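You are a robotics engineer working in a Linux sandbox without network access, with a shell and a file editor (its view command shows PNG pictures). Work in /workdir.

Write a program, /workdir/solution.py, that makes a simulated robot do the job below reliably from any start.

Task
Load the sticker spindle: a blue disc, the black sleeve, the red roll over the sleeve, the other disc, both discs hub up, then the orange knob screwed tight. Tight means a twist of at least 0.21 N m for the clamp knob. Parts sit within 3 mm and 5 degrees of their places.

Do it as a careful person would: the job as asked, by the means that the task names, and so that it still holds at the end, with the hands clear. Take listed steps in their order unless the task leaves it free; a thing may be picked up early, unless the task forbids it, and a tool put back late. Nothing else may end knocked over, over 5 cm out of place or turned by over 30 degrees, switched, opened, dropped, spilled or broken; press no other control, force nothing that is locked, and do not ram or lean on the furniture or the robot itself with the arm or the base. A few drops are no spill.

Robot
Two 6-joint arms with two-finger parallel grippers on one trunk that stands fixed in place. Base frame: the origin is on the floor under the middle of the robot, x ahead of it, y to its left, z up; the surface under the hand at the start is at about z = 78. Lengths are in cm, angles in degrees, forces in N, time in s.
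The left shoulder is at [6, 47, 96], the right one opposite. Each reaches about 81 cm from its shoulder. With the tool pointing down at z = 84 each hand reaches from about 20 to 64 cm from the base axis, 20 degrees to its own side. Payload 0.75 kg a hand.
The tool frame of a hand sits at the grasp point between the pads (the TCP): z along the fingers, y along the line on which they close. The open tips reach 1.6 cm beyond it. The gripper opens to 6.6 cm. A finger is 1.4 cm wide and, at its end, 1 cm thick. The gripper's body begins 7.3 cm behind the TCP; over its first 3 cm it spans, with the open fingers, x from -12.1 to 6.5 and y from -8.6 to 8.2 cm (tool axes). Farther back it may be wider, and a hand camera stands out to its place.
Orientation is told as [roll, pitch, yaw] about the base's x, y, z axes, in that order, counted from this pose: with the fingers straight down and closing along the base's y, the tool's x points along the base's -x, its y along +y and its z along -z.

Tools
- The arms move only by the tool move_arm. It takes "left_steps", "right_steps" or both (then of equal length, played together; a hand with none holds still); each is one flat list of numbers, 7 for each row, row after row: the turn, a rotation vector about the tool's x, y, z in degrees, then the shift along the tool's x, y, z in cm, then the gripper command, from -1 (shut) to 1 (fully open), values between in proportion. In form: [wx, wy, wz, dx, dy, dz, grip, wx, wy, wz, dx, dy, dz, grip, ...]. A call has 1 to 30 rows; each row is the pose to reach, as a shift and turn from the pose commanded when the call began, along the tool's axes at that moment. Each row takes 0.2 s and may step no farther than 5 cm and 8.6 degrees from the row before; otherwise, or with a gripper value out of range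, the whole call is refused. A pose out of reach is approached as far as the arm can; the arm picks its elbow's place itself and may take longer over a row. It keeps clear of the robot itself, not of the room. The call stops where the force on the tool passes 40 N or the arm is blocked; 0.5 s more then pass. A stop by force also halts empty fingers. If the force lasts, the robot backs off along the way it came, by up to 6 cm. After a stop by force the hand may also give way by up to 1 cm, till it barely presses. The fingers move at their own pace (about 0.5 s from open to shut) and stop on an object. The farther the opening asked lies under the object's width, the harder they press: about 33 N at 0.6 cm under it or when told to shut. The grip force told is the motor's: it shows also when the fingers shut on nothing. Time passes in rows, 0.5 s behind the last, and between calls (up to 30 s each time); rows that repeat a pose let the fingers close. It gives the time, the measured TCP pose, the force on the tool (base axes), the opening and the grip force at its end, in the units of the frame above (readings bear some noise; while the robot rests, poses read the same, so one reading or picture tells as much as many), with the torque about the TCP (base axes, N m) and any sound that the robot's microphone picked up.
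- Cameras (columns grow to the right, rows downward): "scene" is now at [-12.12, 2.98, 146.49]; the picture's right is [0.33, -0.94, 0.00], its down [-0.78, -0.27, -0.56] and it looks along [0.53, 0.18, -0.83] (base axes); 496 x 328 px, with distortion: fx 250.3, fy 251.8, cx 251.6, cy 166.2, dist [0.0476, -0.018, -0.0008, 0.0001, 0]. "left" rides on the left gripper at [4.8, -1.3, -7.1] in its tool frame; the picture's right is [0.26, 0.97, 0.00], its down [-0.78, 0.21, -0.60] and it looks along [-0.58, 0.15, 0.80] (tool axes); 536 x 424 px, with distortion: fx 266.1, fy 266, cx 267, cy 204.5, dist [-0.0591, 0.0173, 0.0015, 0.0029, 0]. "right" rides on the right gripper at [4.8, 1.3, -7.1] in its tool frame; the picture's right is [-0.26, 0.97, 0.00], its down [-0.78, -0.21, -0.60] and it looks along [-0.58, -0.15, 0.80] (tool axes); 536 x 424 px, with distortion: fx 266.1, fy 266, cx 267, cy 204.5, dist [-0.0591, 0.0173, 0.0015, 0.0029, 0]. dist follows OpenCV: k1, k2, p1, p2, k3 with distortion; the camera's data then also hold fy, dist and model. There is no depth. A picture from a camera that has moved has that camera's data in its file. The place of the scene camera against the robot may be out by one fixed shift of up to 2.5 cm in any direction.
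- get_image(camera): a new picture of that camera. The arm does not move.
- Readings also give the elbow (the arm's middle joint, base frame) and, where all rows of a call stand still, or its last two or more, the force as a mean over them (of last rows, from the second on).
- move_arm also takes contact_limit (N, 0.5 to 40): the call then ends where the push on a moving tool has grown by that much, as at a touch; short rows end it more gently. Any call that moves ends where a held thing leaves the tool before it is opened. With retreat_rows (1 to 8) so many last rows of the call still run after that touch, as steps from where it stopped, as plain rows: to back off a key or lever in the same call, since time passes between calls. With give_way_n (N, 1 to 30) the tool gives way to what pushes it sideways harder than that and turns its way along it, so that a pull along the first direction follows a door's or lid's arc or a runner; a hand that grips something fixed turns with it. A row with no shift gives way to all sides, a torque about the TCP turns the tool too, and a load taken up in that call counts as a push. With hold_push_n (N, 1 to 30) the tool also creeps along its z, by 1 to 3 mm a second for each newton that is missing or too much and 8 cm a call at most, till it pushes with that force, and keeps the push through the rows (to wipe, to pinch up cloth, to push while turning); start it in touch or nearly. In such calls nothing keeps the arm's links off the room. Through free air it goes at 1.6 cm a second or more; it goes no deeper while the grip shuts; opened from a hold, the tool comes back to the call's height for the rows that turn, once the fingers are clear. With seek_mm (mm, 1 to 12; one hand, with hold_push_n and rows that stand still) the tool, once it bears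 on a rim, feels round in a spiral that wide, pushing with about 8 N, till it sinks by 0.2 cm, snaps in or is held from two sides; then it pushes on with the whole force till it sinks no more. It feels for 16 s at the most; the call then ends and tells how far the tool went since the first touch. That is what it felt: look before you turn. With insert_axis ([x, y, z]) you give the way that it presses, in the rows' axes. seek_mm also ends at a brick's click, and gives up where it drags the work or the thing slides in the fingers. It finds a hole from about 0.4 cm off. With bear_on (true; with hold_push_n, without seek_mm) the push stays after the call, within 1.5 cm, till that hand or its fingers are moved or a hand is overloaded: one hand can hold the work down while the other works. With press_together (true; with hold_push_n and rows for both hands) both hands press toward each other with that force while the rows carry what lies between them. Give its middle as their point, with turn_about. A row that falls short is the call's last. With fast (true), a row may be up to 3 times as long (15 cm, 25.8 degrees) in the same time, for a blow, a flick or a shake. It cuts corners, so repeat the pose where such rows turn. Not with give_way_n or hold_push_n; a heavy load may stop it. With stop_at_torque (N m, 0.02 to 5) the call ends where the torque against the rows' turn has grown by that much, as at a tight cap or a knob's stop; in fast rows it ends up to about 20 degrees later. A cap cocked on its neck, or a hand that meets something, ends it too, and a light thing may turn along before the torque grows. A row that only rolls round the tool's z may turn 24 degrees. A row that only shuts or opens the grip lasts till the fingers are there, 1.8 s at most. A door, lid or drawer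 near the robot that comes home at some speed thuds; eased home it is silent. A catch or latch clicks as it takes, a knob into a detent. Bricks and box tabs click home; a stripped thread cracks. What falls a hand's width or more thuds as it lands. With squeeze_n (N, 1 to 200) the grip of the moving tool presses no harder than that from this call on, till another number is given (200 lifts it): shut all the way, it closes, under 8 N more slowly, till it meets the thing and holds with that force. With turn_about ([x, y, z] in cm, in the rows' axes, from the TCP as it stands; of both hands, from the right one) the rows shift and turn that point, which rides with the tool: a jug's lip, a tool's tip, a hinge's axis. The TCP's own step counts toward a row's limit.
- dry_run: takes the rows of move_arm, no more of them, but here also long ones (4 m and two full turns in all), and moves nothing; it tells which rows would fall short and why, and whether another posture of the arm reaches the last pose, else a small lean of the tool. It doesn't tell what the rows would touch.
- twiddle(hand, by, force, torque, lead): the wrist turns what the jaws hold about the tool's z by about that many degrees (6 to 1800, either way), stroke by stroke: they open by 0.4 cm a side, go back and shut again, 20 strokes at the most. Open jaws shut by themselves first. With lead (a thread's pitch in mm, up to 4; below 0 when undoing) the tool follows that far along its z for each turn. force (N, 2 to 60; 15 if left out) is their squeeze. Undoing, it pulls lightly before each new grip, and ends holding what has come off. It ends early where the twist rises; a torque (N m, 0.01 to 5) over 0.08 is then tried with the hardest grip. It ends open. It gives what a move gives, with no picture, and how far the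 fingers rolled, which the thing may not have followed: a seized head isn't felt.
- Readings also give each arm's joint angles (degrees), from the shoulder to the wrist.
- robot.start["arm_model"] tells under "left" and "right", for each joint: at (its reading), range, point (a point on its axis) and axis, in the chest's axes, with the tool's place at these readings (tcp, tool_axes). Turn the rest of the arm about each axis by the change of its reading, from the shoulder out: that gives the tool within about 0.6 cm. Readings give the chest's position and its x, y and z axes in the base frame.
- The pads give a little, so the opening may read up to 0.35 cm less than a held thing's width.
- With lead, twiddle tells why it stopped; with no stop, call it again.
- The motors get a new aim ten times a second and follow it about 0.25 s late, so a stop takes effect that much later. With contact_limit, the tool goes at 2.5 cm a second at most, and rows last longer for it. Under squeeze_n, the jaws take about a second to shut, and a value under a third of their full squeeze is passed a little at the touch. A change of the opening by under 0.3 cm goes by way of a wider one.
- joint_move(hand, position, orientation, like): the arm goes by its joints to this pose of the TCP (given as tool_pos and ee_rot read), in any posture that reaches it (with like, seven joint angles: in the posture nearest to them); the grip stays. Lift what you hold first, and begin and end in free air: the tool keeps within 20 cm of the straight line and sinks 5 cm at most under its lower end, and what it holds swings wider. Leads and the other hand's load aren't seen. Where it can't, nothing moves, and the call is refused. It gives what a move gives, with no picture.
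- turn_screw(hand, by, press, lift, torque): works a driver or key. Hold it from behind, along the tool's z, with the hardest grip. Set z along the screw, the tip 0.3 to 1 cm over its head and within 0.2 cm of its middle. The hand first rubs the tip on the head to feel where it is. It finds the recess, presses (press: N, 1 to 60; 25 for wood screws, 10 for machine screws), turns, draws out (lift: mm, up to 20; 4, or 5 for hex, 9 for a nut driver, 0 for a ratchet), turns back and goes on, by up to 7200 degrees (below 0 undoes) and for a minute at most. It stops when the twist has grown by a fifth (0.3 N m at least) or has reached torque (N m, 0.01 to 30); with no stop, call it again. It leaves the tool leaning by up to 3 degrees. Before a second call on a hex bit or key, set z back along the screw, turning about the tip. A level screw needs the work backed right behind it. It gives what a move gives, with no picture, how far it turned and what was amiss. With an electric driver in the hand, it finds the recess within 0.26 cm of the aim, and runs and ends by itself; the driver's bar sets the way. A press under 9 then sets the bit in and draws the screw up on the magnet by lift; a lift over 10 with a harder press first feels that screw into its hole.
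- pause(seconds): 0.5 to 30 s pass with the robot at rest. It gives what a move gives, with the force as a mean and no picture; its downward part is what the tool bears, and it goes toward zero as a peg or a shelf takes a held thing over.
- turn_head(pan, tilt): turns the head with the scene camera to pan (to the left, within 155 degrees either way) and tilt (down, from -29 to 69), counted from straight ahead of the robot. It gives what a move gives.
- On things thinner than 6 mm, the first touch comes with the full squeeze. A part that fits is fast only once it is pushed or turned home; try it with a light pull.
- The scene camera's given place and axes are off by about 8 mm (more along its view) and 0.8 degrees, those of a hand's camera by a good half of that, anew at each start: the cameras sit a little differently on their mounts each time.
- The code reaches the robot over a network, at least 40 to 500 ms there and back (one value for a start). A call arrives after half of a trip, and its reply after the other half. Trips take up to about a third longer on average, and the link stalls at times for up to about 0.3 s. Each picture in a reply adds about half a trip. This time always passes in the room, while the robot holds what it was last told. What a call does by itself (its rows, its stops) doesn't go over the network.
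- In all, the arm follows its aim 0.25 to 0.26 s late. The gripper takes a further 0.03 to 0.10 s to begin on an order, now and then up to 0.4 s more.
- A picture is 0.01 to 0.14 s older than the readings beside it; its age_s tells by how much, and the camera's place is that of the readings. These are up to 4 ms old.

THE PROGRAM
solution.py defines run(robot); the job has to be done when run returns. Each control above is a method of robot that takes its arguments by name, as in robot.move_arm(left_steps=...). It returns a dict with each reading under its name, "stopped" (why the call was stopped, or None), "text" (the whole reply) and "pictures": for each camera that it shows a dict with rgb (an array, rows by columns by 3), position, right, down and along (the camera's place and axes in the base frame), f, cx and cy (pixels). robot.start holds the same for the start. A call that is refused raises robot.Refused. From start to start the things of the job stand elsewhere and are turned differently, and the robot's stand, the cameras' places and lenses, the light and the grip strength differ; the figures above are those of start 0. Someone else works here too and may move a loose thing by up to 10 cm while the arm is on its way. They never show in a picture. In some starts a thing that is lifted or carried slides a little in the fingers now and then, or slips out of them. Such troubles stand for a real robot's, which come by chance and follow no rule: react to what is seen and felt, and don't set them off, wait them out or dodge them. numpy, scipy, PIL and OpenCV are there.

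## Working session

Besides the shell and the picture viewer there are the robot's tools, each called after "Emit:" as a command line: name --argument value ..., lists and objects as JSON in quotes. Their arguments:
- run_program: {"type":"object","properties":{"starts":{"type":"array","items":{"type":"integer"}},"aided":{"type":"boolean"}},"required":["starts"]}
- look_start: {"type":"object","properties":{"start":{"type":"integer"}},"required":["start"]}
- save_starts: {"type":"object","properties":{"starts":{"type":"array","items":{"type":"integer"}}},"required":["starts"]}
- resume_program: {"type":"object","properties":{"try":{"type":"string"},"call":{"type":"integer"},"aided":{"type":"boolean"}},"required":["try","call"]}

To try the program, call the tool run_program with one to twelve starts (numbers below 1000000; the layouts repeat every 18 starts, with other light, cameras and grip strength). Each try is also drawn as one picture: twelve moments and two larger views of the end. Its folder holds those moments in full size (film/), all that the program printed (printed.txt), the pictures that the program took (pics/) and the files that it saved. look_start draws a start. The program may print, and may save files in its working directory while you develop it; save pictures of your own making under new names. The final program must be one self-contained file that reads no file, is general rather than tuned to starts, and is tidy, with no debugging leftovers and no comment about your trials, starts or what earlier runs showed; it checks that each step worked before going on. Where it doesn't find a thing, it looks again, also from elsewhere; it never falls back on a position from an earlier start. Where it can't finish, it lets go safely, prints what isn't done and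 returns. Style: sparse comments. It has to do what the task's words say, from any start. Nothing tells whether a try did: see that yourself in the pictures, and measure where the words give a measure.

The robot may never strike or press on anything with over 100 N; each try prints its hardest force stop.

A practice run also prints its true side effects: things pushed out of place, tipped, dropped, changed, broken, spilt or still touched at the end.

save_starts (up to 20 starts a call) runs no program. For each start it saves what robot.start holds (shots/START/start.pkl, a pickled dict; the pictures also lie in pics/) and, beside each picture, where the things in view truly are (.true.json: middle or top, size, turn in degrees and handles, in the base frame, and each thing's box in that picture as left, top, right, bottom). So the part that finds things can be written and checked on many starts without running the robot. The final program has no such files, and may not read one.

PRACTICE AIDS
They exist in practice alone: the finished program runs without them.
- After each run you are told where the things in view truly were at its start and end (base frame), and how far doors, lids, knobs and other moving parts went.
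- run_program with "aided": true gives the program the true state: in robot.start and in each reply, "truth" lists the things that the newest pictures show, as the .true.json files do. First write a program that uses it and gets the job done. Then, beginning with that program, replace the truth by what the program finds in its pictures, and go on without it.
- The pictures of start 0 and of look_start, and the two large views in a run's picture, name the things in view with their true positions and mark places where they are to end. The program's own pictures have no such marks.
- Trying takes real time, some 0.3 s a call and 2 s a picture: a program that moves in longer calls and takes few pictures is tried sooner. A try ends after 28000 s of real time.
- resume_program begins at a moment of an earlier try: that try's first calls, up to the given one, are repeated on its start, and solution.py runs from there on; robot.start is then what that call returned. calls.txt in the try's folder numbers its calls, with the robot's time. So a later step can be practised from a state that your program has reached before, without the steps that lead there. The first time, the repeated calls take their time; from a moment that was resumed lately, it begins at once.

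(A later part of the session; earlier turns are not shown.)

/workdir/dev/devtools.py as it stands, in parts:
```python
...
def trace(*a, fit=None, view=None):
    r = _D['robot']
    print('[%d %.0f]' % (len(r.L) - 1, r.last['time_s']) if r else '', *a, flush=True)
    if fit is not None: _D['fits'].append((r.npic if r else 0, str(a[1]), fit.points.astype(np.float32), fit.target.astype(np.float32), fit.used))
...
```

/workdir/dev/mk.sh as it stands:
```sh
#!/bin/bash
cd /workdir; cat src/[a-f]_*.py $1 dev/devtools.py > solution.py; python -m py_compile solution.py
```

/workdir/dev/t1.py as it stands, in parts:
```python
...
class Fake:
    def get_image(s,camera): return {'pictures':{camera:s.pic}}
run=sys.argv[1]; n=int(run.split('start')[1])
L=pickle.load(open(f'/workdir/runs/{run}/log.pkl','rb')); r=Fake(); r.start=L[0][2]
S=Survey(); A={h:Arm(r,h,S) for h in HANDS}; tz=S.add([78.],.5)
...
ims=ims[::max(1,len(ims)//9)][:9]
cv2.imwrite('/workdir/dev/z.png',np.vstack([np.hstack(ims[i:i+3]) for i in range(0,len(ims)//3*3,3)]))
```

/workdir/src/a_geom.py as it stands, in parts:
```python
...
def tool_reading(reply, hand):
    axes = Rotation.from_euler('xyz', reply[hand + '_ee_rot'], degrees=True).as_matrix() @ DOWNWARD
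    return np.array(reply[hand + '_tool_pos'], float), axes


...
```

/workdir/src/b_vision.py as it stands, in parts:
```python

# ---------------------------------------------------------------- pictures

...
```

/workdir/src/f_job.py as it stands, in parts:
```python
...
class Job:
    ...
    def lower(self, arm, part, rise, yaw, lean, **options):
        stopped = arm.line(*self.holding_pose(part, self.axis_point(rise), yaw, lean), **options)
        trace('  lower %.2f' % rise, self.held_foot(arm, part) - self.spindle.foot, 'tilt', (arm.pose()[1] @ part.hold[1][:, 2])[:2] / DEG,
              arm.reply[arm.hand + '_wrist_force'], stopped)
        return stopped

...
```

View /workdir/runs/009_start0/film.png

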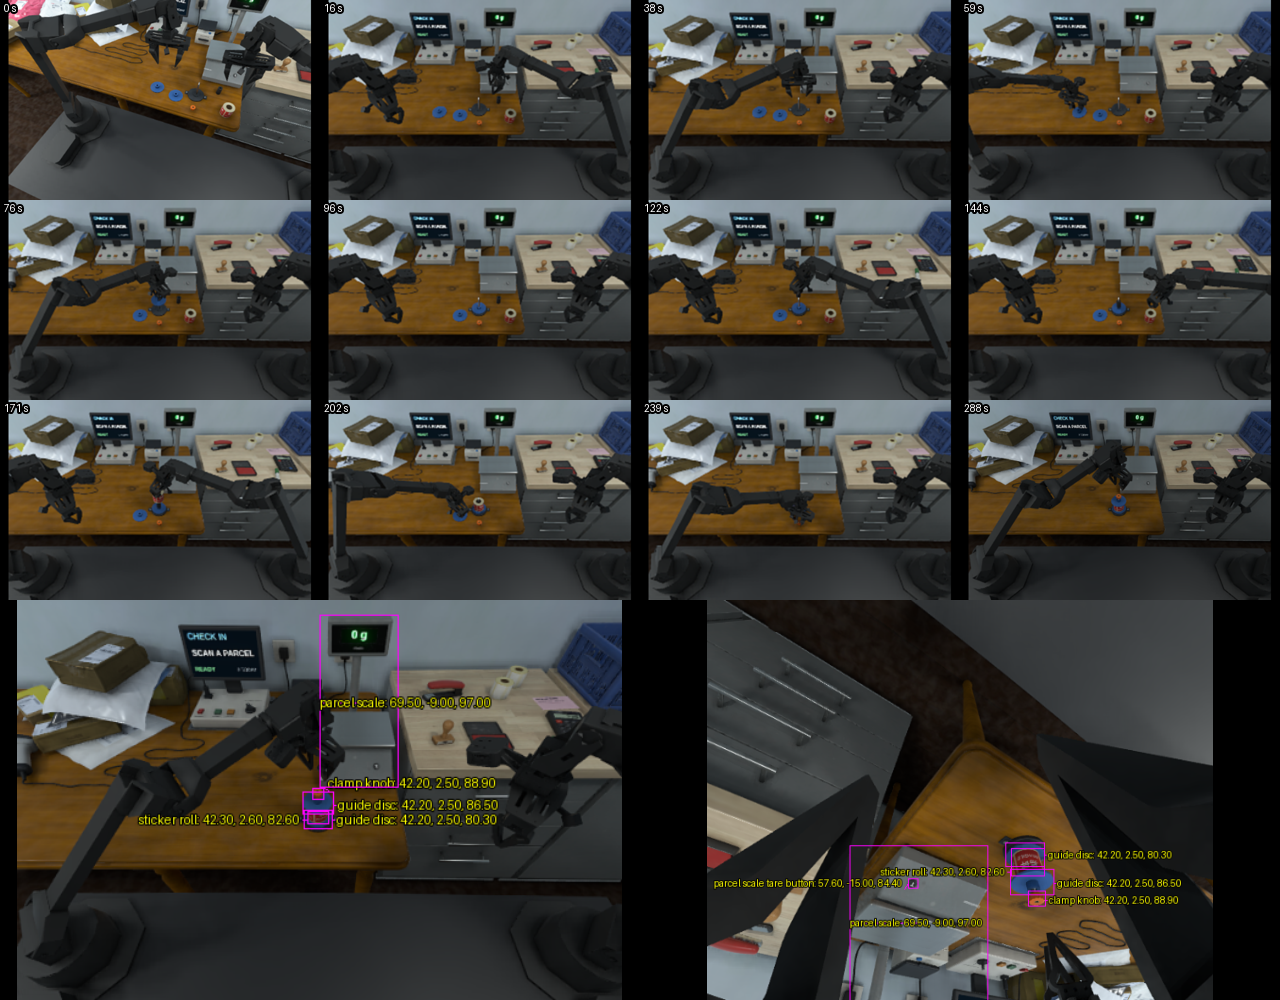

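```bash
cd /workdir; cat > dev/show.py <<'E'
import sys,pickle,cv2,numpy as np
run=sys.argv[1]; import glob; d=glob.glob(f'/workdir/runs/{run}*')[0]
L=pickle.load(open(d+'/log.pkl','rb')); F=pickle.load(open(d+'/fits.pkl','rb')); ims=[]
ids=[int(a) for a in sys.argv[2:]]; k=1 if len(ids)>4 else 1.5
for i in ids:
    while not L[i][2].get('pictures'): i+=1
    p=list(L[i][2]['pictures'].values())[0]; im=np.zeros((424,536,3),np.uint8); a=p['rgb'][:424,:536,::-1]; im[:a.shape[0],:a.shape[1]]=(255*(a/255.)**.8)
    im=cv2.resize(im,None,fx=k,fy=k,interpolation=cv2.INTER_CUBIC)
    for n,name,P,T,U in F:
        if n==i:
            for q,u in zip(P,U):
                if np.abs(q).max()<2000: cv2.circle(im,tuple(np.rint((q+.5)*k-.5).astype(int)),1,(0,255,0) if u else (0,0,255),-1)
    cv2.putText(im,str(i),(4,20),0,.7,(0,255,255),2); ims.append(im)
c=3 if len(ids)>4 else 2
while len(ims)%c: ims.append(ims[0]*0)
cv2.imwrite('/workdir/dev/z.png',np.vstack([np.hstack(ims[i:i+c]) for i in range(0,len(ims),c)]))
E
python dev/show.py 009 32 48 65 84 99 150 162 177 179; python - <<'E'
import pickle
L=pickle.load(open('/workdir/runs/009_start0/log.pkl','rb'))
print(L[176][2]['text']); print(L[178][1],L[178][2]['text'], L[178][2].keys())
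E
tail -8 runs/009_start0/calls.txt | cut -c1-250; ls runs/009_start0 runs/009_start0/film
```

```text
time_s: 255.0
left_tool_pos: [42.22, 2.49, 90.85]
left_ee_rot: [2.6, -4.0, -52.2]
left_wrist_force: [-4.5, 5.8, -0.3]
left_ft_torque: [-0.11, -0.11, -0.02]
left_finger_gap: 2.62
left_grasp_force: 33.3
left_joint angles: [51.8, 47.1, 0.0, 45.4, -2.6, 83.6, -0.1]
left_elbow: [22.18, 26.33, 111.87]
right_tool_pos: [19.29, -30.02, 105.58]
right_ee_rot: [2.9, -3.6, 50.1]
right_wrist_force: [0.5, 0.8, 0.3]
right_ft_torque: [0.04, -0.02, 0.02]
right_finger_gap: 6.57
right_grasp_force: 0.1
right_joint angles: [49.2, -29.7, 0.0, 118.8, 2.9, 87.4, -1.1]
right_elbow: [-0.41, -54.34, 125.03]
left joints allow a turn about the tool's z of: [170.0, -170.0]
chest position: [-0.0, 0.01, 96.0]
chest axes: [[1.0, 0.0, 0.0], [0.0, 1.0, 0.0], [0.0, 0.0, 1.0]]
head pan, tilt: [0.1, 50.0]
{'hand': 'left', 'by': 360, 'force': 15, 'torque': 0.3, 'lead': 1.0} time_s: 285.5
left_tool_pos: [42.18, 2.44, 90.83]
left_ee_rot: [-2.5, 4.1, 132.6]
left_wrist_force: [5.9, -6.9, 5.4]
left_ft_torque: [0.12, 0.2, 0.0]
left_finger_gap: 2.69
left_grasp_force: 12.3
left_joint angles: [51.9, 47.2, 0.0, 45.2, -2.9, 83.7, -175.3]
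left_elbow: [21.91, 26.55, 112.08]
right_tool_pos: [19.3, -30.02, 105.6]
right_ee_rot: [2.9, -3.6, 50.1]
right_wrist_force: [0.5, 0.6, 0.4]
right_ft_torque: [0.01, -0.01, 0.01]
right_finger_gap: 6.57
right_grasp_force: 0.1
right_joint angles: [49.2, -29.7, 0.0, 118.8, 2.9, 87.4, -1.1]
right_elbow: [-0.37, -54.38, 124.97]
chest position: [-0.01, 0.01, 96.0]
chest axes: [[1.0, 0.0, 0.0001], [0.0, 1.0, 0.0], [-0.0001, 0.0, 1.0]]
head pan, tilt: [0.1, 50.0]
fingers rolled: 153.0
strokes: 5
stopped: the arm has no room for the strokes dict_keys(['stopped', 'text', 'time_s', 'left_tool_pos', 'left_ee_rot', 'left_wrist_force', 'left_ft_torque', 'left_finger_gap', 'left_grasp_force', 'left_joint angles', 'left_elbow', 'right_tool_pos', 'right_ee_rot', 'right_wrist_force', 'right_ft_torque', 'right_finger_gap', 'right_grasp_force', 'right_joint angles', 'right_elbow', 'chest position', 'chest axes', 'head pan, tilt', 'fingers rolled', 'strokes', 'pictures'])
174 252.6 s move_arm
175 253.7 s move_arm
176 255.0 s move_arm
177 255.2 s get_image
178 285.5 s twiddle
179 285.7 s get_image
180 287.3 s move_arm
181 287.5 s get_image
runs/009_start0:
calls.txt
film
film.png
fits.pkl
log.pkl
pics
printed.txt
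solution.py

runs/009_start0/film:
00_0s.png
01_16s.png
02_38s.png
03_59s.png
04_76s.png
05_96s.png
06_122s.png
07_144s.png
08_171s.png
09_202s.png
10_239s.png
11_288s.png
```

View /workdir/dev/z.png

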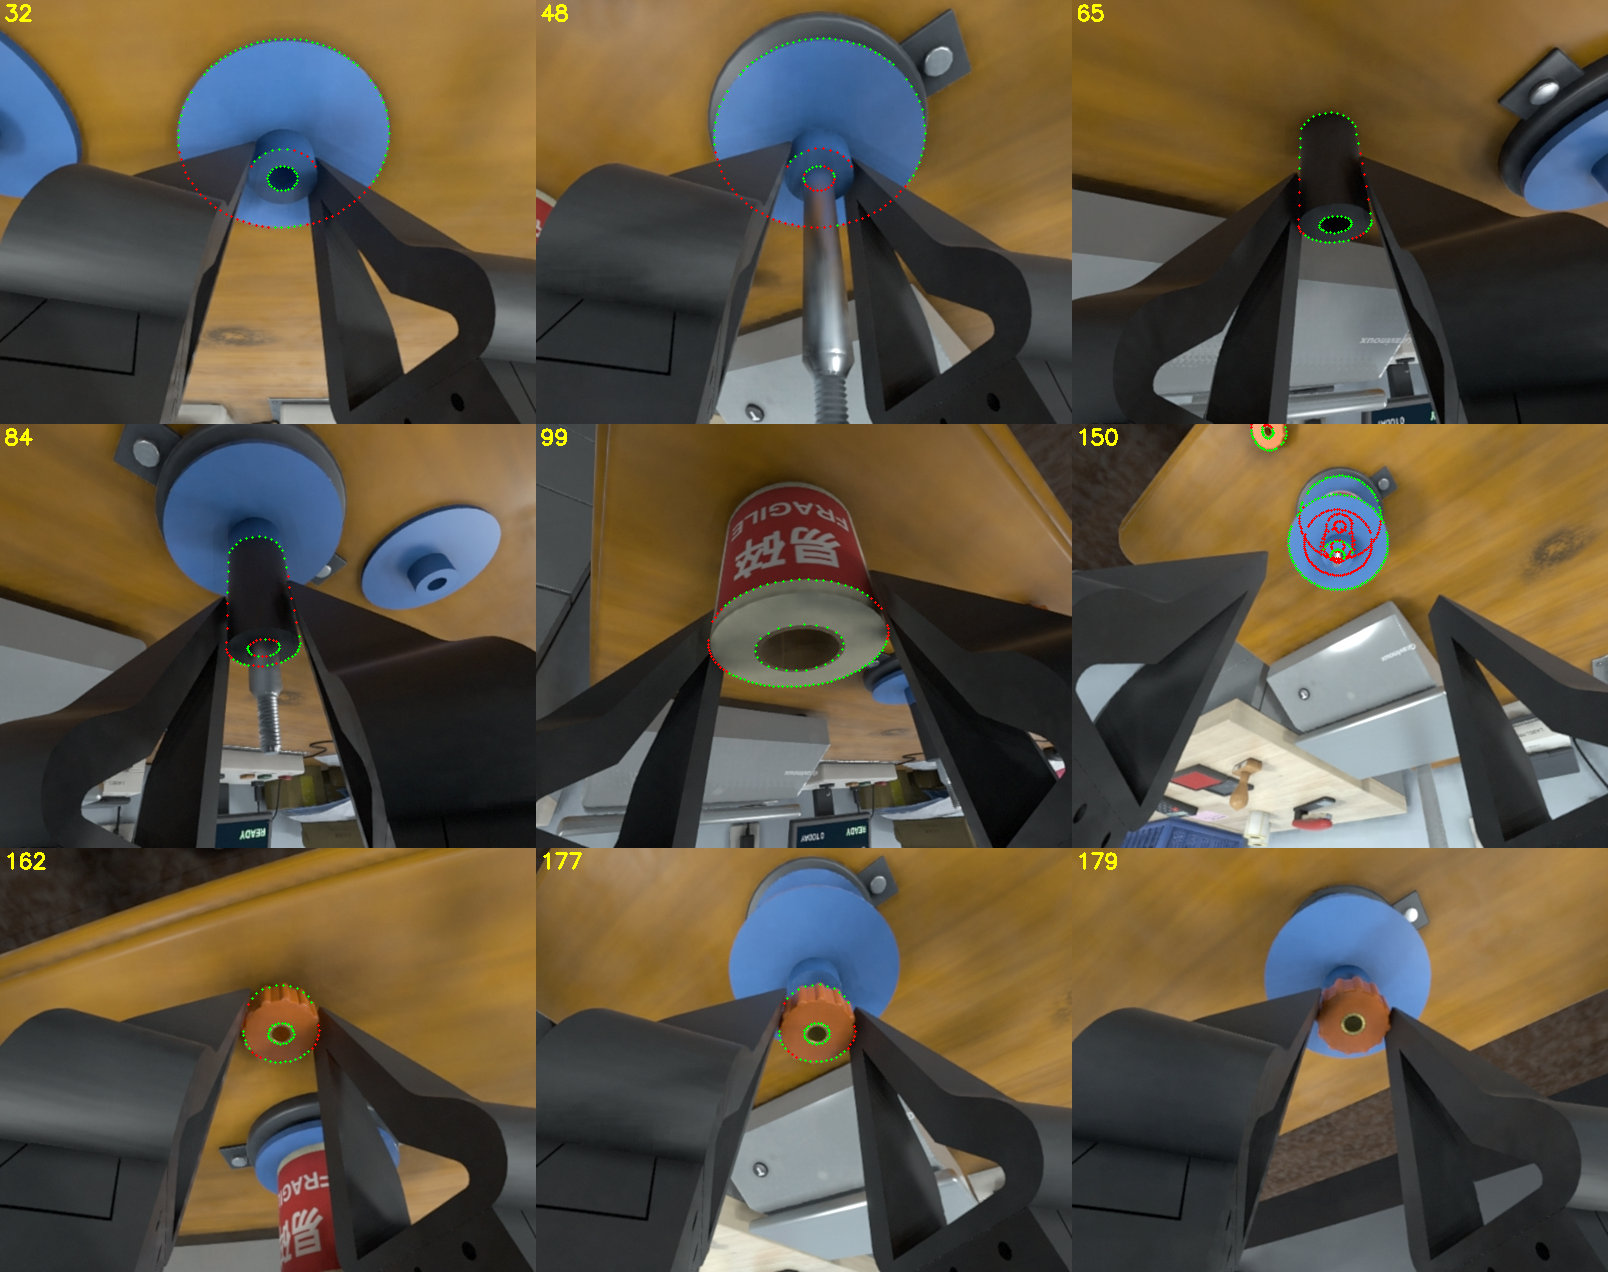

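```bash
cd /workdir; cat > dev/x2.py <<'E'

def run(robot):
    h='left'
    def mv(rows,tag,**k):
        o=robot.move_arm(left_steps=[float(x) for r in rows for x in r],**k)
        R=tool_reading(o,h)[1]
        trace(tag,o[h+'_tool_pos'],'q7',o[h+'_joint angles'][6],'gap',o[h+'_finger_gap'],o[h+'_grasp_force'],'F',o[h+'_wrist_force'],'Tz %.3f'%(np.array(o[h+'_ft_torque'])@R[:,2]),o['stopped'],[l for l in o['text'].split('\n') if 'sound' in l.lower() or 'hear' in l.lower()])
        return o
    go=3.8/3.3-1
    o=mv([[0,0,0,0,0,0,go]]*2,'open'); robot.get_image(camera=h)
    for i in range(9):
        back=150-o[h+'_joint angles'][6]; n=int(np.ceil(back/22))
        mv([[0,0,-back*(j+1)/n,0,0,.08*(j+1)/n*0,go] for j in range(n)],'back')
        mv([[0,0,0,0,0,0.1 if i else .3,go]],'down')
        mv([[0,0,0,0,0,0,-1]]*2,'shut',squeeze_n=20)
        o=mv([[0,0,12*(j+1),0,0,0,-1] for j in range(25)],'turn',stop_at_torque=.1)
        robot.get_image(camera=h)
        if o['stopped']:
            for j in range(12):
                o=mv([[0,0,2,0,0,0,-1]]*3,'more')
                if abs(o[h+'_ft_torque'][2])>.33: break
            break
        o=mv([[0,0,0,0,0,0,go]]*2,'open')
    o=mv([[0,0,0,0,0,0,go]]*2,'open'); robot.get_image(camera=h)
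    mv([[0,0,0,0,0,-3,go],[0,0,0,0,0,-6,go]],'up')
E
dev/mk.sh dev/x2.py
```

```text
(no output)
```

Emit:
resume_program --try "009_start0" --call 176

```text
start 0: the program ran to its end; ended at 390 s after 64 calls; force stops 0; side effects: none; picture: runs/010_start0/film.png
truly, at the start (base frame, cm): guide disc middle [40.4, 24.9, 78.9], turned -178.0 degrees; core sleeve middle [47.8, -9.0, 80.2], turned 129.0 degrees; sticker roll middle [36.0, -14.3, 80.8], turned 6.0 degrees; guide disc middle [38.1, 13.0, 78.9], turned -90.0 degrees; clamp knob middle [32.7, 2.1, 78.9], turned 161.0 degrees; parcel scale tare button middle [57.6, -15.0, 84.4], slid to -0.0 (shut 0.0, open 0.2); parcel scale middle [69.5, -9.0, 97.0], turned -90.0 degrees; rubber stamp middle [66.0, -36.0, 90.9], turned -80.0 degrees
truly, at the end (base frame, cm): guide disc middle [42.3, 2.5, 80.3], turned 148.0 degrees; sticker roll middle [42.2, 2.6, 82.6], turned 10.0 degrees; guide disc middle [42.2, 2.6, 86.5], turned -95.0 degrees; clamp knob middle [42.2, 2.5, 88.3], turned 128.0 degrees; parcel scale tare button middle [57.6, -15.0, 84.4], slid to -0.0 (shut 0.0, open 0.2); parcel scale middle [69.5, -9.0, 97.0], turned -90.0 degrees
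truly, parts that move: parcel scale tare button slides from 0 (shut) to 2 (open) mm: -0 at the start, -0 to -0 on the way, -0 at the end; feed key slides from 0 (shut) to 3 (open) mm: -0 at the start, -0 to -0 on the way, -0 at the end
.0 F [6.8, -7.2, 8.7] Tz -0.013 None []
[36 344] turn [42.14, 2.44, 89.36] q7 -149.5 gap 2.66 19.4 F [0.4, -0.4, -0.2] Tz -0.048 None []
[38 346] open [42.14, 2.46, 89.34] q7 -149.8 gap 3.83 0.0 F [4.2, -4.2, 1.2] Tz -0.008 None []
[39 349] back [42.06, 2.6, 88.99] q7 149.2 gap 3.83 0.0 F [3.3, -2.9, 0.6] Tz -0.006 None []
[40 350] down [42.05, 2.6, 88.99] q7 149.5 gap 3.83 0.0 F [2.2, -2.7, 0.1] Tz 0.047 None []
[41 352] shut [42.22, 2.65, 88.99] q7 149.5 gap 2.67 17.3 F [5.3, -4.4, 1.1] Tz 0.006 None []
[42 360] turn [42.15, 2.44, 89.01] q7 -149.8 gap 2.65 19.0 F [0.7, 0.3, 0.2] Tz -0.033 None []
[44 362] open [42.15, 2.44, 89.01] q7 -150.2 gap 3.85 0.0 F [1.1, -1.3, -0.2] Tz -0.042 None []
[45 365] back [42.03, 2.49, 89.02] q7 149.1 gap 3.85 0.1 F [-3.7, 3.7, -1.3] Tz 0.047 None []
[46 366] down [42.05, 2.47, 89.02] q7 149.9 gap 3.85 0.1 F [3.4, -4.3, 1.5] Tz -0.003 None []
[47 368] shut [42.24, 2.62, 89.11] q7 149.9 gap 2.65 19.0 F [3.5, -2.0, 4.4] Tz 0.026 None []
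[48 371] turn [42.46, 2.54, 89.13] q7 93.7 gap 2.67 20.7 F [2.5, -4.0, 4.3] Tz 0.125 stopped in row 6 (left hand): the torque grew by the amount asked; the commanded pose is now the measured one []
[50 373] more [42.45, 2.55, 89.13] q7 93.0 gap 2.67 19.5 F [-2.5, 1.7, -0.8] Tz -0.128 None []
[51 374] more [42.46, 2.54, 89.13] q7 90.9 gap 2.67 20.2 F [0.4, -0.5, -0.1] Tz -0.098 None []
[52 375] more [42.46, 2.54, 89.13] q7 88.9 gap 2.67 20.4 F [-0.2, -1.3, 0.4] Tz -0.145 None []
[53 377] more [42.47, 2.53, 89.14] q7 86.9 gap 2.67 19.6 F [0.3, -0.2, -0.8] Tz -0.127 None []
[54 378] more [42.47, 2.53, 89.14] q7 84.9 gap 2.67 19.9 F [0.2, -0.1, -0.6] Tz -0.124 None []
[55 379] more [42.48, 2.52, 89.13] q7 83.0 gap 2.67 20.5 F [2.2, -2.0, -0.7] Tz -0.131 None []
[56 380] more [42.49, 2.51, 89.13] q7 81.2 gap 2.67 19.5 F [5.0, -6.7, 1.1] Tz -0.141 None []
[57 382] more [42.49, 2.51, 89.14] q7 79.3 gap 2.67 20.3 F [5.1, -6.7, 1.3] Tz -0.179 None []
[58 383] more [42.5, 2.5, 89.13] q7 77.0 gap 2.67 20.5 F [6.3, -7.9, 2.1] Tz -0.167 None []
[59 384] more [42.52, 2.51, 89.11] q7 75.2 gap 2.67 19.7 F [9.4, -12.7, 5.4] Tz -0.195 None []
[60 386] more [42.52, 2.5, 89.11] q7 73.3 gap 2.67 20.0 F [8.7, -10.9, 3.8] Tz -0.214 None []
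[61 387] more [42.52, 2.49, 89.12] q7 71.5 gap 2.67 20.2 F [8.8, -10.8, 2.0] Tz -0.251 None []
[62 388] open [42.49, 2.53, 89.06] q7 70.6 gap 3.77 0.0 F [5.4, -6.3, 1.0] Tz -0.003 None []
[64 390] up [42.01, 2.88, 93.31] q7 70.3 gap 3.77 0.0 F [0.1, 1.8, -3.9] Tz -0.040 None []
```

```bash
cd /workdir; head -40 runs/010_start0/printed.txt; python dev/show.py 010 2 7 13 19 25 31 37 43 63
```

```text
[1 253] open [42.13, 2.45, 90.78] q7 -0.4 gap 3.84 0.0 F [3.3, -5.7, 2.2] Tz 0.023 None []
[3 255] back [42.07, 2.54, 90.29] q7 149.6 gap 3.84 0.1 F [-3.1, 3.9, -1.0] Tz 0.048 None []
[4 256] down [42.04, 2.55, 90.31] q7 150.0 gap 3.84 0.1 F [-5.4, 7.2, 0.4] Tz 0.012 None []
[5 258] shut [42.24, 2.52, 90.2] q7 150.0 gap 2.68 19.6 F [5.3, -5.8, 7.2] Tz 0.021 None []
[6 265] turn [42.19, 2.42, 90.11] q7 -149.1 gap 2.65 18.9 F [5.9, -7.2, 4.8] Tz -0.006 None []
[8 267] open [42.13, 2.52, 90.12] q7 -149.6 gap 3.85 0.1 F [-7.5, 10.6, -1.7] Tz 0.000 None []
[9 270] back [42.1, 2.5, 89.98] q7 149.3 gap 3.85 0.1 F [4.8, -5.8, 1.5] Tz 0.017 None []
[10 271] down [42.03, 2.57, 89.62] q7 149.7 gap 3.85 0.0 F [3.1, -4.6, 1.0] Tz 0.015 None []
[11 273] shut [42.22, 2.7, 89.66] q7 149.7 gap 2.66 17.1 F [-3.2, 6.5, -0.1] Tz 0.030 None []
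[12 281] turn [41.96, 2.49, 89.67] q7 -149.5 gap 2.66 19.4 F [-5.6, 7.3, -0.4] Tz -0.080 None []
[14 282] open [41.98, 2.47, 89.5] q7 -150.1 gap 3.84 0.0 F [5.8, -6.6, 1.7] Tz 0.001 None []
[15 286] back [41.93, 2.56, 89.46] q7 149.4 gap 3.84 0.0 F [2.4, -2.7, 0.2] Tz -0.003 None []
[16 287] down [41.94, 2.55, 89.47] q7 149.9 gap 3.84 0.0 F [-6.4, 6.6, -1.5] Tz 0.007 None []
[17 288] shut [42.22, 2.68, 89.48] q7 149.9 gap 2.69 17.3 F [6.6, -5.4, 4.7] Tz 0.049 None []
[18 297] turn [42.16, 2.43, 89.5] q7 -149.4 gap 2.68 16.9 F [9.2, -10.0, 5.9] Tz -0.094 None []
[20 298] open [42.0, 2.56, 89.49] q7 -149.8 gap 3.86 0.1 F [-5.6, 6.4, -1.9] Tz 0.005 None []
[21 302] back [42.05, 2.44, 89.59] q7 149.6 gap 3.86 0.0 F [0.8, -1.5, 0.7] Tz -0.011 None []
[22 303] down [42.06, 2.45, 89.58] q7 149.6 gap 3.86 0.1 F [2.3, -2.8, 2.0] Tz -0.005 None []
[23 304] shut [42.24, 2.58, 89.59] q7 149.7 gap 2.65 17.2 F [3.0, -1.1, 2.4] Tz 0.027 None []
[24 312] turn [42.16, 2.43, 89.52] q7 -149.6 gap 2.62 19.1 F [2.7, -3.6, 0.1] Tz -0.060 None []
[26 314] open [42.1, 2.4, 89.48] q7 -150.4 gap 3.87 0.0 F [0.9, -0.4, 0.2] Tz 0.016 None []
[27 318] back [42.01, 2.56, 89.44] q7 149.7 gap 3.87 0.1 F [-4.3, 6.6, -1.6] Tz -0.041 None []
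[28 319] down [42.0, 2.58, 89.47] q7 150.0 gap 3.87 0.1 F [0.7, 0.0, 0.8] Tz -0.005 None []
[29 320] shut [42.22, 2.57, 89.46] q7 150.1 gap 2.64 17.5 F [3.5, -3.3, 3.1] Tz 0.006 None []
[30 327] turn [42.16, 2.42, 89.45] q7 -149.2 gap 2.66 17.1 F [2.6, -1.8, 2.0] Tz -0.030 None []
[32 329] open [42.09, 2.5, 89.43] q7 -149.8 gap 3.85 0.1 F [3.2, -4.2, 1.1] Tz -0.009 None []
[33 332] back [42.03, 2.5, 89.27] q7 149.5 gap 3.85 0.0 F [0.4, -0.9, 0.0] Tz 0.018 None []
[34 333] down [42.03, 2.5, 89.27] q7 149.9 gap 3.85 0.1 F [0.2, 1.5, -0.4] Tz -0.007 None []
[35 335] shut [42.24, 2.63, 89.37] q7 149.9 gap 2.69 17.0 F [6.8, -7.2, 8.7] Tz -0.013 None []
[36 344] turn [42.14, 2.44, 89.36] q7 -149.5 gap 2.66 19.4 F [0.4, -0.4, -0.2] Tz -0.048 None []
[38 346] open [42.14, 2.46, 89.34] q7 -149.8 gap 3.83 0.0 F [4.2, -4.2, 1.2] Tz -0.008 None []
[39 349] back [42.06, 2.6, 88.99] q7 149.2 gap 3.83 0.0 F [3.3, -2.9, 0.6] Tz -0.006 None []
[40 350] down [42.05, 2.6, 88.99] q7 149.5 gap 3.83 0.0 F [2.2, -2.7, 0.1] Tz 0.047 None []
[41 352] shut [42.22, 2.65, 88.99] q7 149.5 gap 2.67 17.3 F [5.3, -4.4, 1.1] Tz 0.006 None []
[42 360] turn [42.15, 2.44, 89.01] q7 -149.8 gap 2.65 19.0 F [0.7, 0.3, 0.2] Tz -0.033 None []
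[44 362] open [42.15, 2.44, 89.01] q7 -150.2 gap 3.85 0.0 F [1.1, -1.3, -0.2] Tz -0.042 None []
[45 365] back [42.03, 2.49, 89.02] q7 149.1 gap 3.85 0.1 F [-3.7, 3.7, -1.3] Tz 0.047 None []
[46 366] down [42.05, 2.47, 89.02] q7 149.9 gap 3.85 0.1 F [3.4, -4.3, 1.5] Tz -0.003 None []
[47 368] shut [42.24, 2.62, 89.11] q7 149.9 gap 2.65 19.0 F [3.5, -2.0, 4.4] Tz 0.026 None []
[48 371] turn [42.46, 2.54, 89.13] q7 93.7 gap 2.67 20.7 F [2.5, -4.0, 4.3] Tz 0.125 stopped in row 6 (left hand): the torque grew by the amount asked; the commanded pose is now the measured one []
```

View /workdir/dev/z.png

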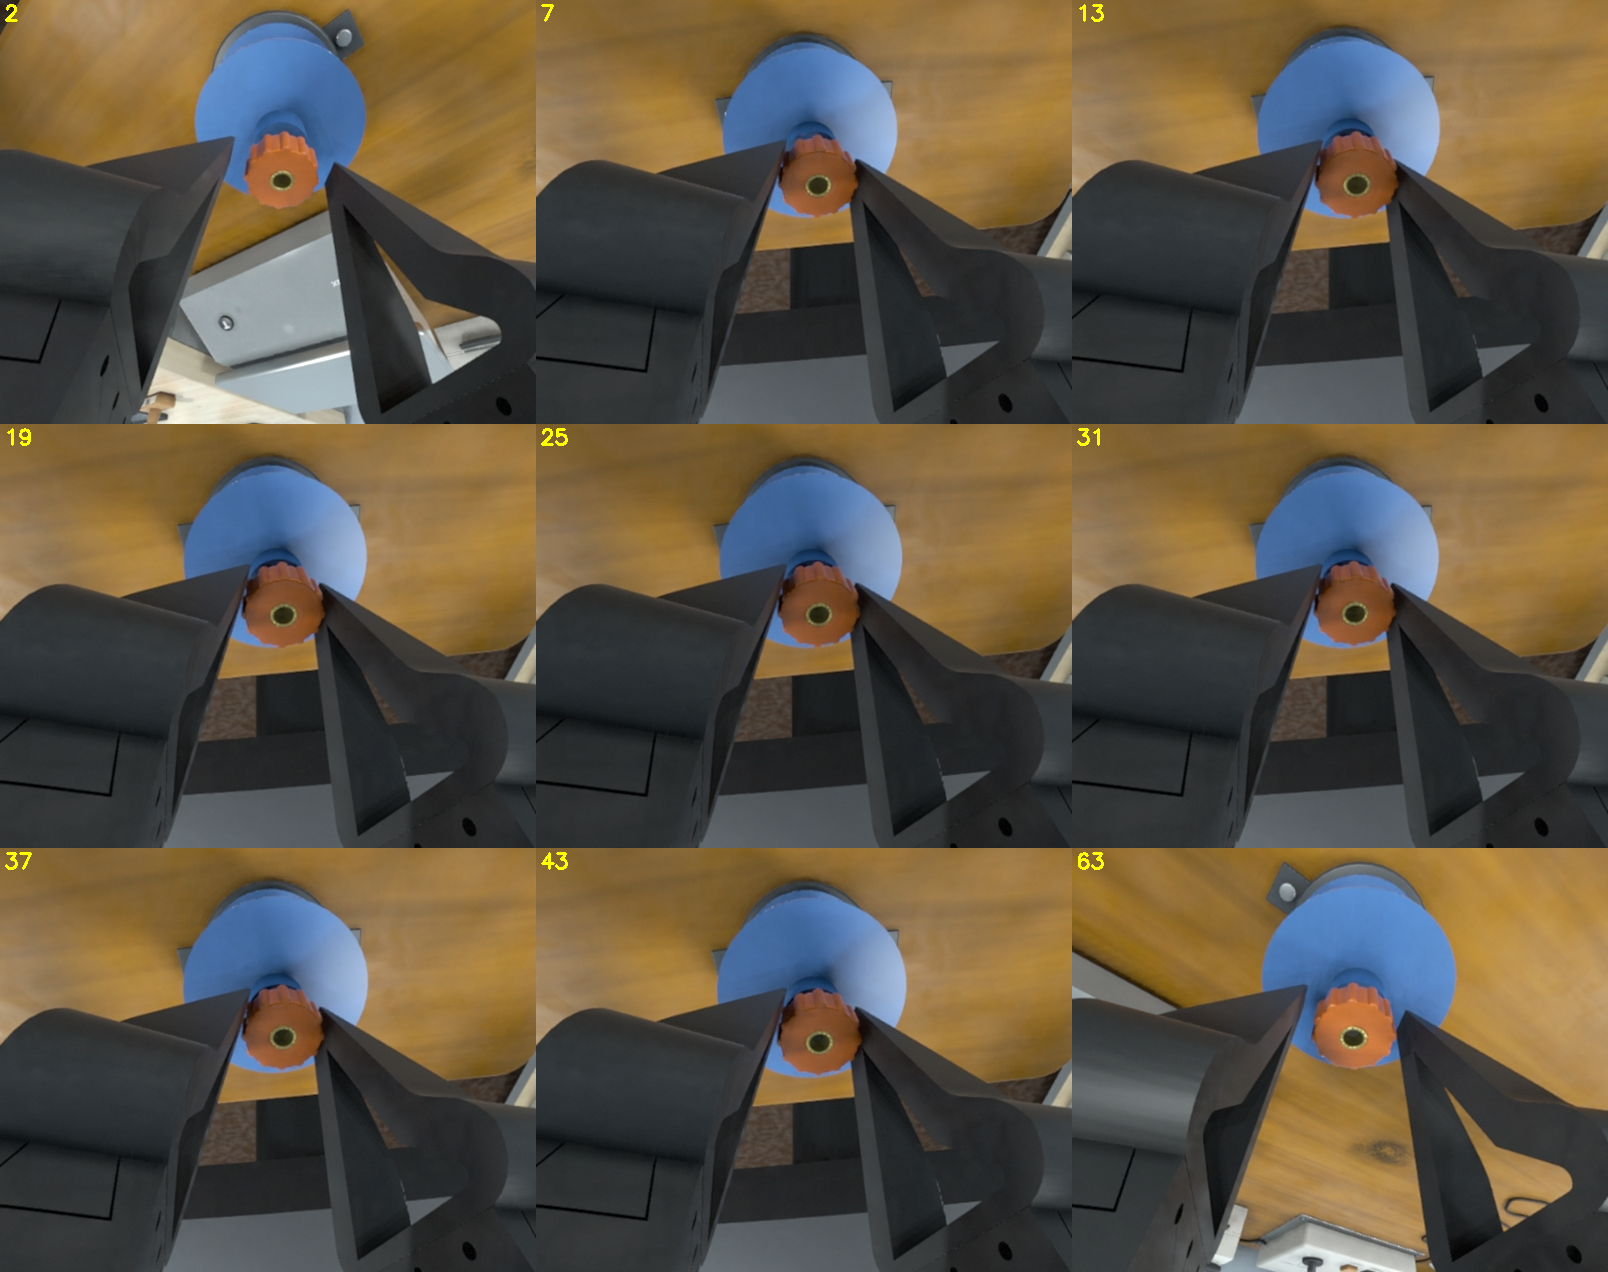

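```bash
cd /workdir; tail -22 runs/010_start0/calls.txt | head -10; cat > dev/x2.py <<'E'

def run(robot):
    h='left'
    def mv(rows,tag,**k):
        o=robot.move_arm(left_steps=[float(x) for r in rows for x in r],**k)
        R=tool_reading(o,h)[1]
        trace(tag,o[h+'_tool_pos'],'q7',o[h+'_joint angles'][6],'gap',o[h+'_finger_gap'],o[h+'_grasp_force'],'F',o[h+'_wrist_force'],'Tz %.3f'%(np.array(o[h+'_ft_torque'])@R[:,2]),o['stopped'],{k:v for k,v in o.items() if k not in robot.start or 'mean' in k or 'sound' in k})
        return o
    for j in range(16):
        o=mv([[0,0,6,0,0,0,-1]]*4,'more')
        if j in (3,8):
            for i in range(3): o=mv([[0,0,0,0,0,0,-1]]*8,'still')
            o=robot.pause(seconds=2); print(o['text'][:400])
    mv([[0,0,0,0,0,0,.2]]*2,'open')
    for s in (6,6,6,-6,-6,-6):
        mv([[0,0,s,0,0,0,.2]]*4,'free')
E
dev/mk.sh dev/x2.py
```

```text
219 360.3 s get_image
220 361.7 s move_arm
221 365.2 s move_arm
222 366.1 s move_arm
223 367.8 s move_arm
224 370.9 s move_arm
225 371.2 s get_image
226 372.6 s move_arm
227 373.9 s move_arm
228 375.2 s move_arm
```

Emit:
resume_program --try "010_start0" --call 225

```text
start 0: the program ran to its end; ended at 427 s after 31 calls; force stops 0; side effects: none; picture: runs/011_start0/film.png
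truly, at the start (base frame, cm): guide disc middle [40.4, 24.9, 78.9], turned -178.0 degrees; core sleeve middle [47.8, -9.0, 80.2], turned 129.0 degrees; sticker roll middle [36.0, -14.3, 80.8], turned 6.0 degrees; guide disc middle [38.1, 13.0, 78.9], turned -90.0 degrees; clamp knob middle [32.7, 2.1, 78.9], turned 161.0 degrees; parcel scale tare button middle [57.6, -15.0, 84.4], slid to -0.0 (shut 0.0, open 0.2); parcel scale middle [69.5, -9.0, 97.0], turned -90.0 degrees; rubber stamp middle [66.0, -36.0, 90.9], turned -80.0 degrees
truly, at the end (base frame, cm): guide disc middle [42.3, 2.5, 80.3], turned 148.0 degrees; sticker roll middle [42.2, 2.6, 82.6], turned 10.0 degrees; guide disc middle [42.2, 2.6, 86.5], turned -95.0 degrees; clamp knob middle [42.2, 2.5, 88.3], turned 117.0 degrees; parcel scale tare button middle [57.6, -15.0, 84.4], slid to -0.0 (shut 0.0, open 0.2); parcel scale middle [69.5, -9.0, 97.0], turned -90.0 degrees
truly, parts that move: parcel scale tare button slides from 0 (shut) to 2 (open) mm: -0 at the start, -0 to -0 on the way, -0 at the end
n force': [-0.32, -0.22, -0.14], "left joints allow a turn about the tool's z of": [190.0, -160.0]}
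[22 413] more [42.25, 2.39, 89.06] q7 10.3 gap 2.63 17.7 F [2.2, -3.7, 0.6] Tz -0.080 None {'left_mean force': [2.75, -4.32, 1.37], 'right_mean force': [0.35, -0.1, 0.07], "left joints allow a turn about the tool's z of": [180.0, -160.0]}
[23 415] more [42.25, 2.39, 89.07] q7 4.4 gap 2.65 19.1 F [-7.4, 9.1, -1.6] Tz -0.194 None {'left_mean force': [-6.46, 7.18, -1.37], 'right_mean force': [0.0, 0.11, 0.06], "left joints allow a turn about the tool's z of": [170.0, -170.0]}
[24 416] more [42.25, 2.4, 89.06] q7 -1.0 gap 2.66 20.3 F [2.4, -5.3, 1.0] Tz -0.308 None {'left_mean force': [3.09, -5.08, 1.78], 'right_mean force': [0.16, 0.14, 0.2], "left joints allow a turn about the tool's z of": [170.0, -170.0]}
[25 418] open [42.26, 2.42, 89.07] q7 -2.1 gap 3.97 0.0 F [-2.5, 1.5, -1.7] Tz -0.056 None {'left_mean force': [-0.91, 0.32, -0.12], 'right_mean force': [0.14, -0.23, -0.14], "left joints allow a turn about the tool's z of": [170.0, -170.0]}
[26 419] free [42.21, 2.48, 88.99] q7 -8.4 gap 3.97 0.0 F [-4.6, 5.0, -2.0] Tz -0.029 None {'left_mean force': [0.47, -0.37, -0.34], 'right_mean force': [-0.17, 0.02, -0.01], "left joints allow a turn about the tool's z of": [160.0, -180.0]}
[27 421] free [42.27, 2.46, 88.94] q7 -14.1 gap 3.97 0.1 F [6.0, -6.9, 2.4] Tz -0.035 None {'left_mean force': [4.64, -6.46, 1.35], 'right_mean force': [0.19, 0.05, -0.09], "left joints allow a turn about the tool's z of": [160.0, -190.0]}
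[28 422] free [42.3, 2.48, 88.95] q7 -20.0 gap 3.97 0.0 F [-0.2, -0.1, -0.2] Tz -0.054 None {'left_mean force': [-0.08, -0.62, -0.08], 'right_mean force': [0.23, -0.04, -0.06], "left joints allow a turn about the tool's z of": [150.0, -190.0]}
[29 424] free [42.3, 2.5, 88.96] q7 -14.4 gap 3.97 0.1 F [-3.6, 4.9, -1.8] Tz -0.021 None {'left_mean force': [-2.03, 1.99, -0.98], 'right_mean force': [0.15, 0.29, 0.15], "left joints allow a turn about the tool's z of": [160.0, -190.0]}
[30 425] free [42.31, 2.5, 88.98] q7 -8.6 gap 3.97 0.1 F [-0.8, 0.9, -0.8] Tz 0.035 None {'left_mean force': [-1.08, 1.04, -0.18], 'right_mean force': [0.28, 0.28, -0.17], "left joints allow a turn about the tool's z of": [160.0, -180.0]}
[31 427] free [42.33, 2.49, 88.94] q7 -2.8 gap 3.97 0.0 F [-1.4, 1.2, -0.9] Tz 0.021 None {'left_mean force': [-0.18, -0.06, -0.27], 'right_mean force': [0.05, 0.0, 0.14], "left joints allow a turn about the tool's z of": [170.0, -170.0]}
```

```bash
cd /workdir; cut -c1-120 runs/011_start0/printed.txt
```

```text
[1 374] more [42.41, 2.5, 89.08] q7 88.1 gap 2.7 18.1 F [0.8, -0.9, -0.4] Tz -0.124 None {'left_mean force': [0.17, -0.2
[2 375] more [42.43, 2.49, 89.09] q7 82.4 gap 2.7 17.7 F [-0.3, 0.4, -1.5] Tz -0.150 None {'left_mean force': [-0.83, 1.
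[3 377] more [42.46, 2.49, 89.11] q7 76.3 gap 2.7 18.4 F [0.5, -0.8, -0.6] Tz -0.180 None {'left_mean force': [-1.51, 1.
[4 378] more [42.47, 2.48, 89.09] q7 70.6 gap 2.7 18.4 F [4.6, -5.1, 0.7] Tz -0.226 None {'left_mean force': [1.75, -2.5
[5 380] still [42.47, 2.47, 89.09] q7 70.2 gap 2.7 18.9 F [4.6, -5.7, 0.1] Tz -0.134 None {'left_mean force': [4.16, -4.
[6 383] still [42.47, 2.47, 89.09] q7 70.1 gap 2.7 18.4 F [4.2, -3.0, -0.4] Tz -0.088 None {'left_mean force': [3.75, -4
[7 385] still [42.47, 2.47, 89.09] q7 70.0 gap 2.7 18.7 F [4.1, -3.5, -0.7] Tz -0.124 None {'left_mean force': [3.71, -3
time_s: 387.8
left_tool_pos: [42.47, 2.47, 89.09]
left_ee_rot: [-2.8, -3.8, 18.2]
left_wrist_force: [3.2, -4.1, 0.1]
left_mean force: [3.27, -3.94, 0.01]
left_ft_torque: [0.15, 0.06, 0.05]
left_finger_gap: 2.7
left_grasp_force: 18.2
left_joint angles: [51.6, 48.1, 0.0, 46.9, -2.6, 81.1, 70.0]
left_elbow: [22.4, 26.2, 111.6]
right_tool_pos: [19.29, -30.06, 105.64]
right_ee_rot: [2.9, -3.6, 50.1]
ri
[9 389] more [42.47, 2.45, 89.1] q7 64.7 gap 2.71 19.3 F [-2.4, 2.0, 0.3] Tz -0.211 None {'left_mean force': [-2.25, 2.5
[10 391] more [42.44, 2.41, 89.13] q7 58.3 gap 2.76 20.1 F [-2.4, 2.2, -0.6] Tz -0.191 None {'left_mean force': [-2.54, 
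[11 392] more [42.39, 2.4, 89.13] q7 52.2 gap 2.75 20.0 F [3.4, -4.0, 1.5] Tz -0.117 None {'left_mean force': [2.69, -4.
[12 394] more [42.32, 2.42, 89.14] q7 45.9 gap 2.68 18.1 F [-4.4, 5.1, -0.2] Tz -0.052 None {'left_mean force': [-3.73, 
[13 396] more [42.24, 2.37, 89.1] q7 40.3 gap 2.69 17.6 F [-0.1, -1.3, 1.6] Tz -0.156 None {'left_mean force': [0.75, -2
[14 398] still [42.24, 2.38, 89.1] q7 40.1 gap 2.69 17.6 F [-0.1, -0.9, 0.9] Tz -0.132 None {'left_mean force': [-0.19, 
[15 400] still [42.24, 2.38, 89.1] q7 40.0 gap 2.69 16.8 F [-0.4, -1.4, 0.3] Tz -0.054 None {'left_mean force': [0.16, -
[16 402] still [42.24, 2.38, 89.1] q7 40.0 gap 2.69 17.4 F [0.4, -2.1, 1.0] Tz -0.059 None {'left_mean force': [0.19, -1
time_s: 405.3
left_tool_pos: [42.24, 2.38, 89.1]
left_ee_rot: [-0.5, -4.4, -12.0]
left_wrist_force: [0.0, -2.2, -0.4]
left_mean force: [0.07, -1.49, 0.03]
left_ft_torque: [0.04, -0.01, 0.07]
left_finger_gap: 2.69
left_grasp_force: 16.8
left_joint angles: [51.7, 48.1, 0.0, 46.8, -2.4, 81.4, 39.9]
left_elbow: [22.14, 26.35, 111.37]
right_tool_pos: [19.29, -30.06, 105.64]
right_ee_rot: [2.9, -3.6, 50
[18 407] more [42.26, 2.38, 89.1] q7 34.8 gap 2.69 17.5 F [3.7, -4.5, 0.8] Tz -0.255 None {'left_mean force': [2.69, -5.
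[19 408] more [42.28, 2.37, 89.08] q7 28.7 gap 2.69 18.0 F [3.6, -6.6, 1.1] Tz -0.257 None {'left_mean force': [3.49, -5
[20 410] more [42.27, 2.37, 89.08] q7 22.5 gap 2.72 18.9 F [3.3, -6.2, 2.2] Tz -0.228 None {'left_mean force': [3.49, -5
[21 411] more [42.24, 2.39, 89.08] q7 16.1 gap 2.68 18.8 F [-1.1, -1.2, -0.4] Tz -0.155 None {'left_mean force': [-0.52,
[22 413] more [42.25, 2.39, 89.06] q7 10.3 gap 2.63 17.7 F [2.2, -3.7, 0.6] Tz -0.080 None {'left_mean force': [2.75, -4
[23 415] more [42.25, 2.39, 89.07] q7 4.4 gap 2.65 19.1 F [-7.4, 9.1, -1.6] Tz -0.194 None {'left_mean force': [-6.46, 7
[24 416] more [42.25, 2.4, 89.06] q7 -1.0 gap 2.66 20.3 F [2.4, -5.3, 1.0] Tz -0.308 None {'left_mean force': [3.09, -5.
[25 418] open [42.26, 2.42, 89.07] q7 -2.1 gap 3.97 0.0 F [-2.5, 1.5, -1.7] Tz -0.056 None {'left_mean force': [-0.91, 0
[26 419] free [42.21, 2.48, 88.99] q7 -8.4 gap 3.97 0.0 F [-4.6, 5.0, -2.0] Tz -0.029 None {'left_mean force': [0.47, -0
[27 421] free [42.27, 2.46, 88.94] q7 -14.1 gap 3.97 0.1 F [6.0, -6.9, 2.4] Tz -0.035 None {'left_mean force': [4.64, -6
[28 422] free [42.3, 2.48, 88.95] q7 -20.0 gap 3.97 0.0 F [-0.2, -0.1, -0.2] Tz -0.054 None {'left_mean force': [-0.08, 
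[29 424] free [42.3, 2.5, 88.96] q7 -14.4 gap 3.97 0.1 F [-3.6, 4.9, -1.8] Tz -0.021 None {'left_mean force': [-2.03, 1.
[30 425] free [42.31, 2.5, 88.98] q7 -8.6 gap 3.97 0.1 F [-0.8, 0.9, -0.8] Tz 0.035 None {'left_mean force': [-1.08, 1.0
[31 427] free [42.33, 2.49, 88.94] q7 -2.8 gap 3.97 0.0 F [-1.4, 1.2, -0.9] Tz 0.021 None {'left_mean force': [-0.18, -0
```

```bash
cd /workdir; cat > dev/x2.py <<'E'

def run(robot):
    h='left'
    def mv(rows,tag,**k):
        o=robot.move_arm(left_steps=[float(x) for r in rows for x in r],**k)
        R=tool_reading(o,h)[1]
        trace(tag,o[h+'_tool_pos'],'q7',o[h+'_joint angles'][6],'gap',o[h+'_finger_gap'],o[h+'_grasp_force'],'Tz %.3f'%(np.array(o[h+'_ft_torque'])@R[:,2]),o['stopped'],{k:v for k,v in o.items() if k not in robot.start and 'mean' not in k and 'allow' not in k and k!='pictures'})
        return o
    mv([[0,0,0,0,0,0,-1]]*3,'hard',squeeze_n=200); robot.get_image(camera=h)
    for j in range(26):
        o=mv([[0,0,2.5,0,0,0,-1],[0,0,5,0,0,0,-1]],'more')
        if j%3==2: robot.get_image(camera=h)
    mv([[0,0,0,0,0,0,.2]]*2,'open')
E
dev/mk.sh dev/x2.py
```

```text
(no output)
```

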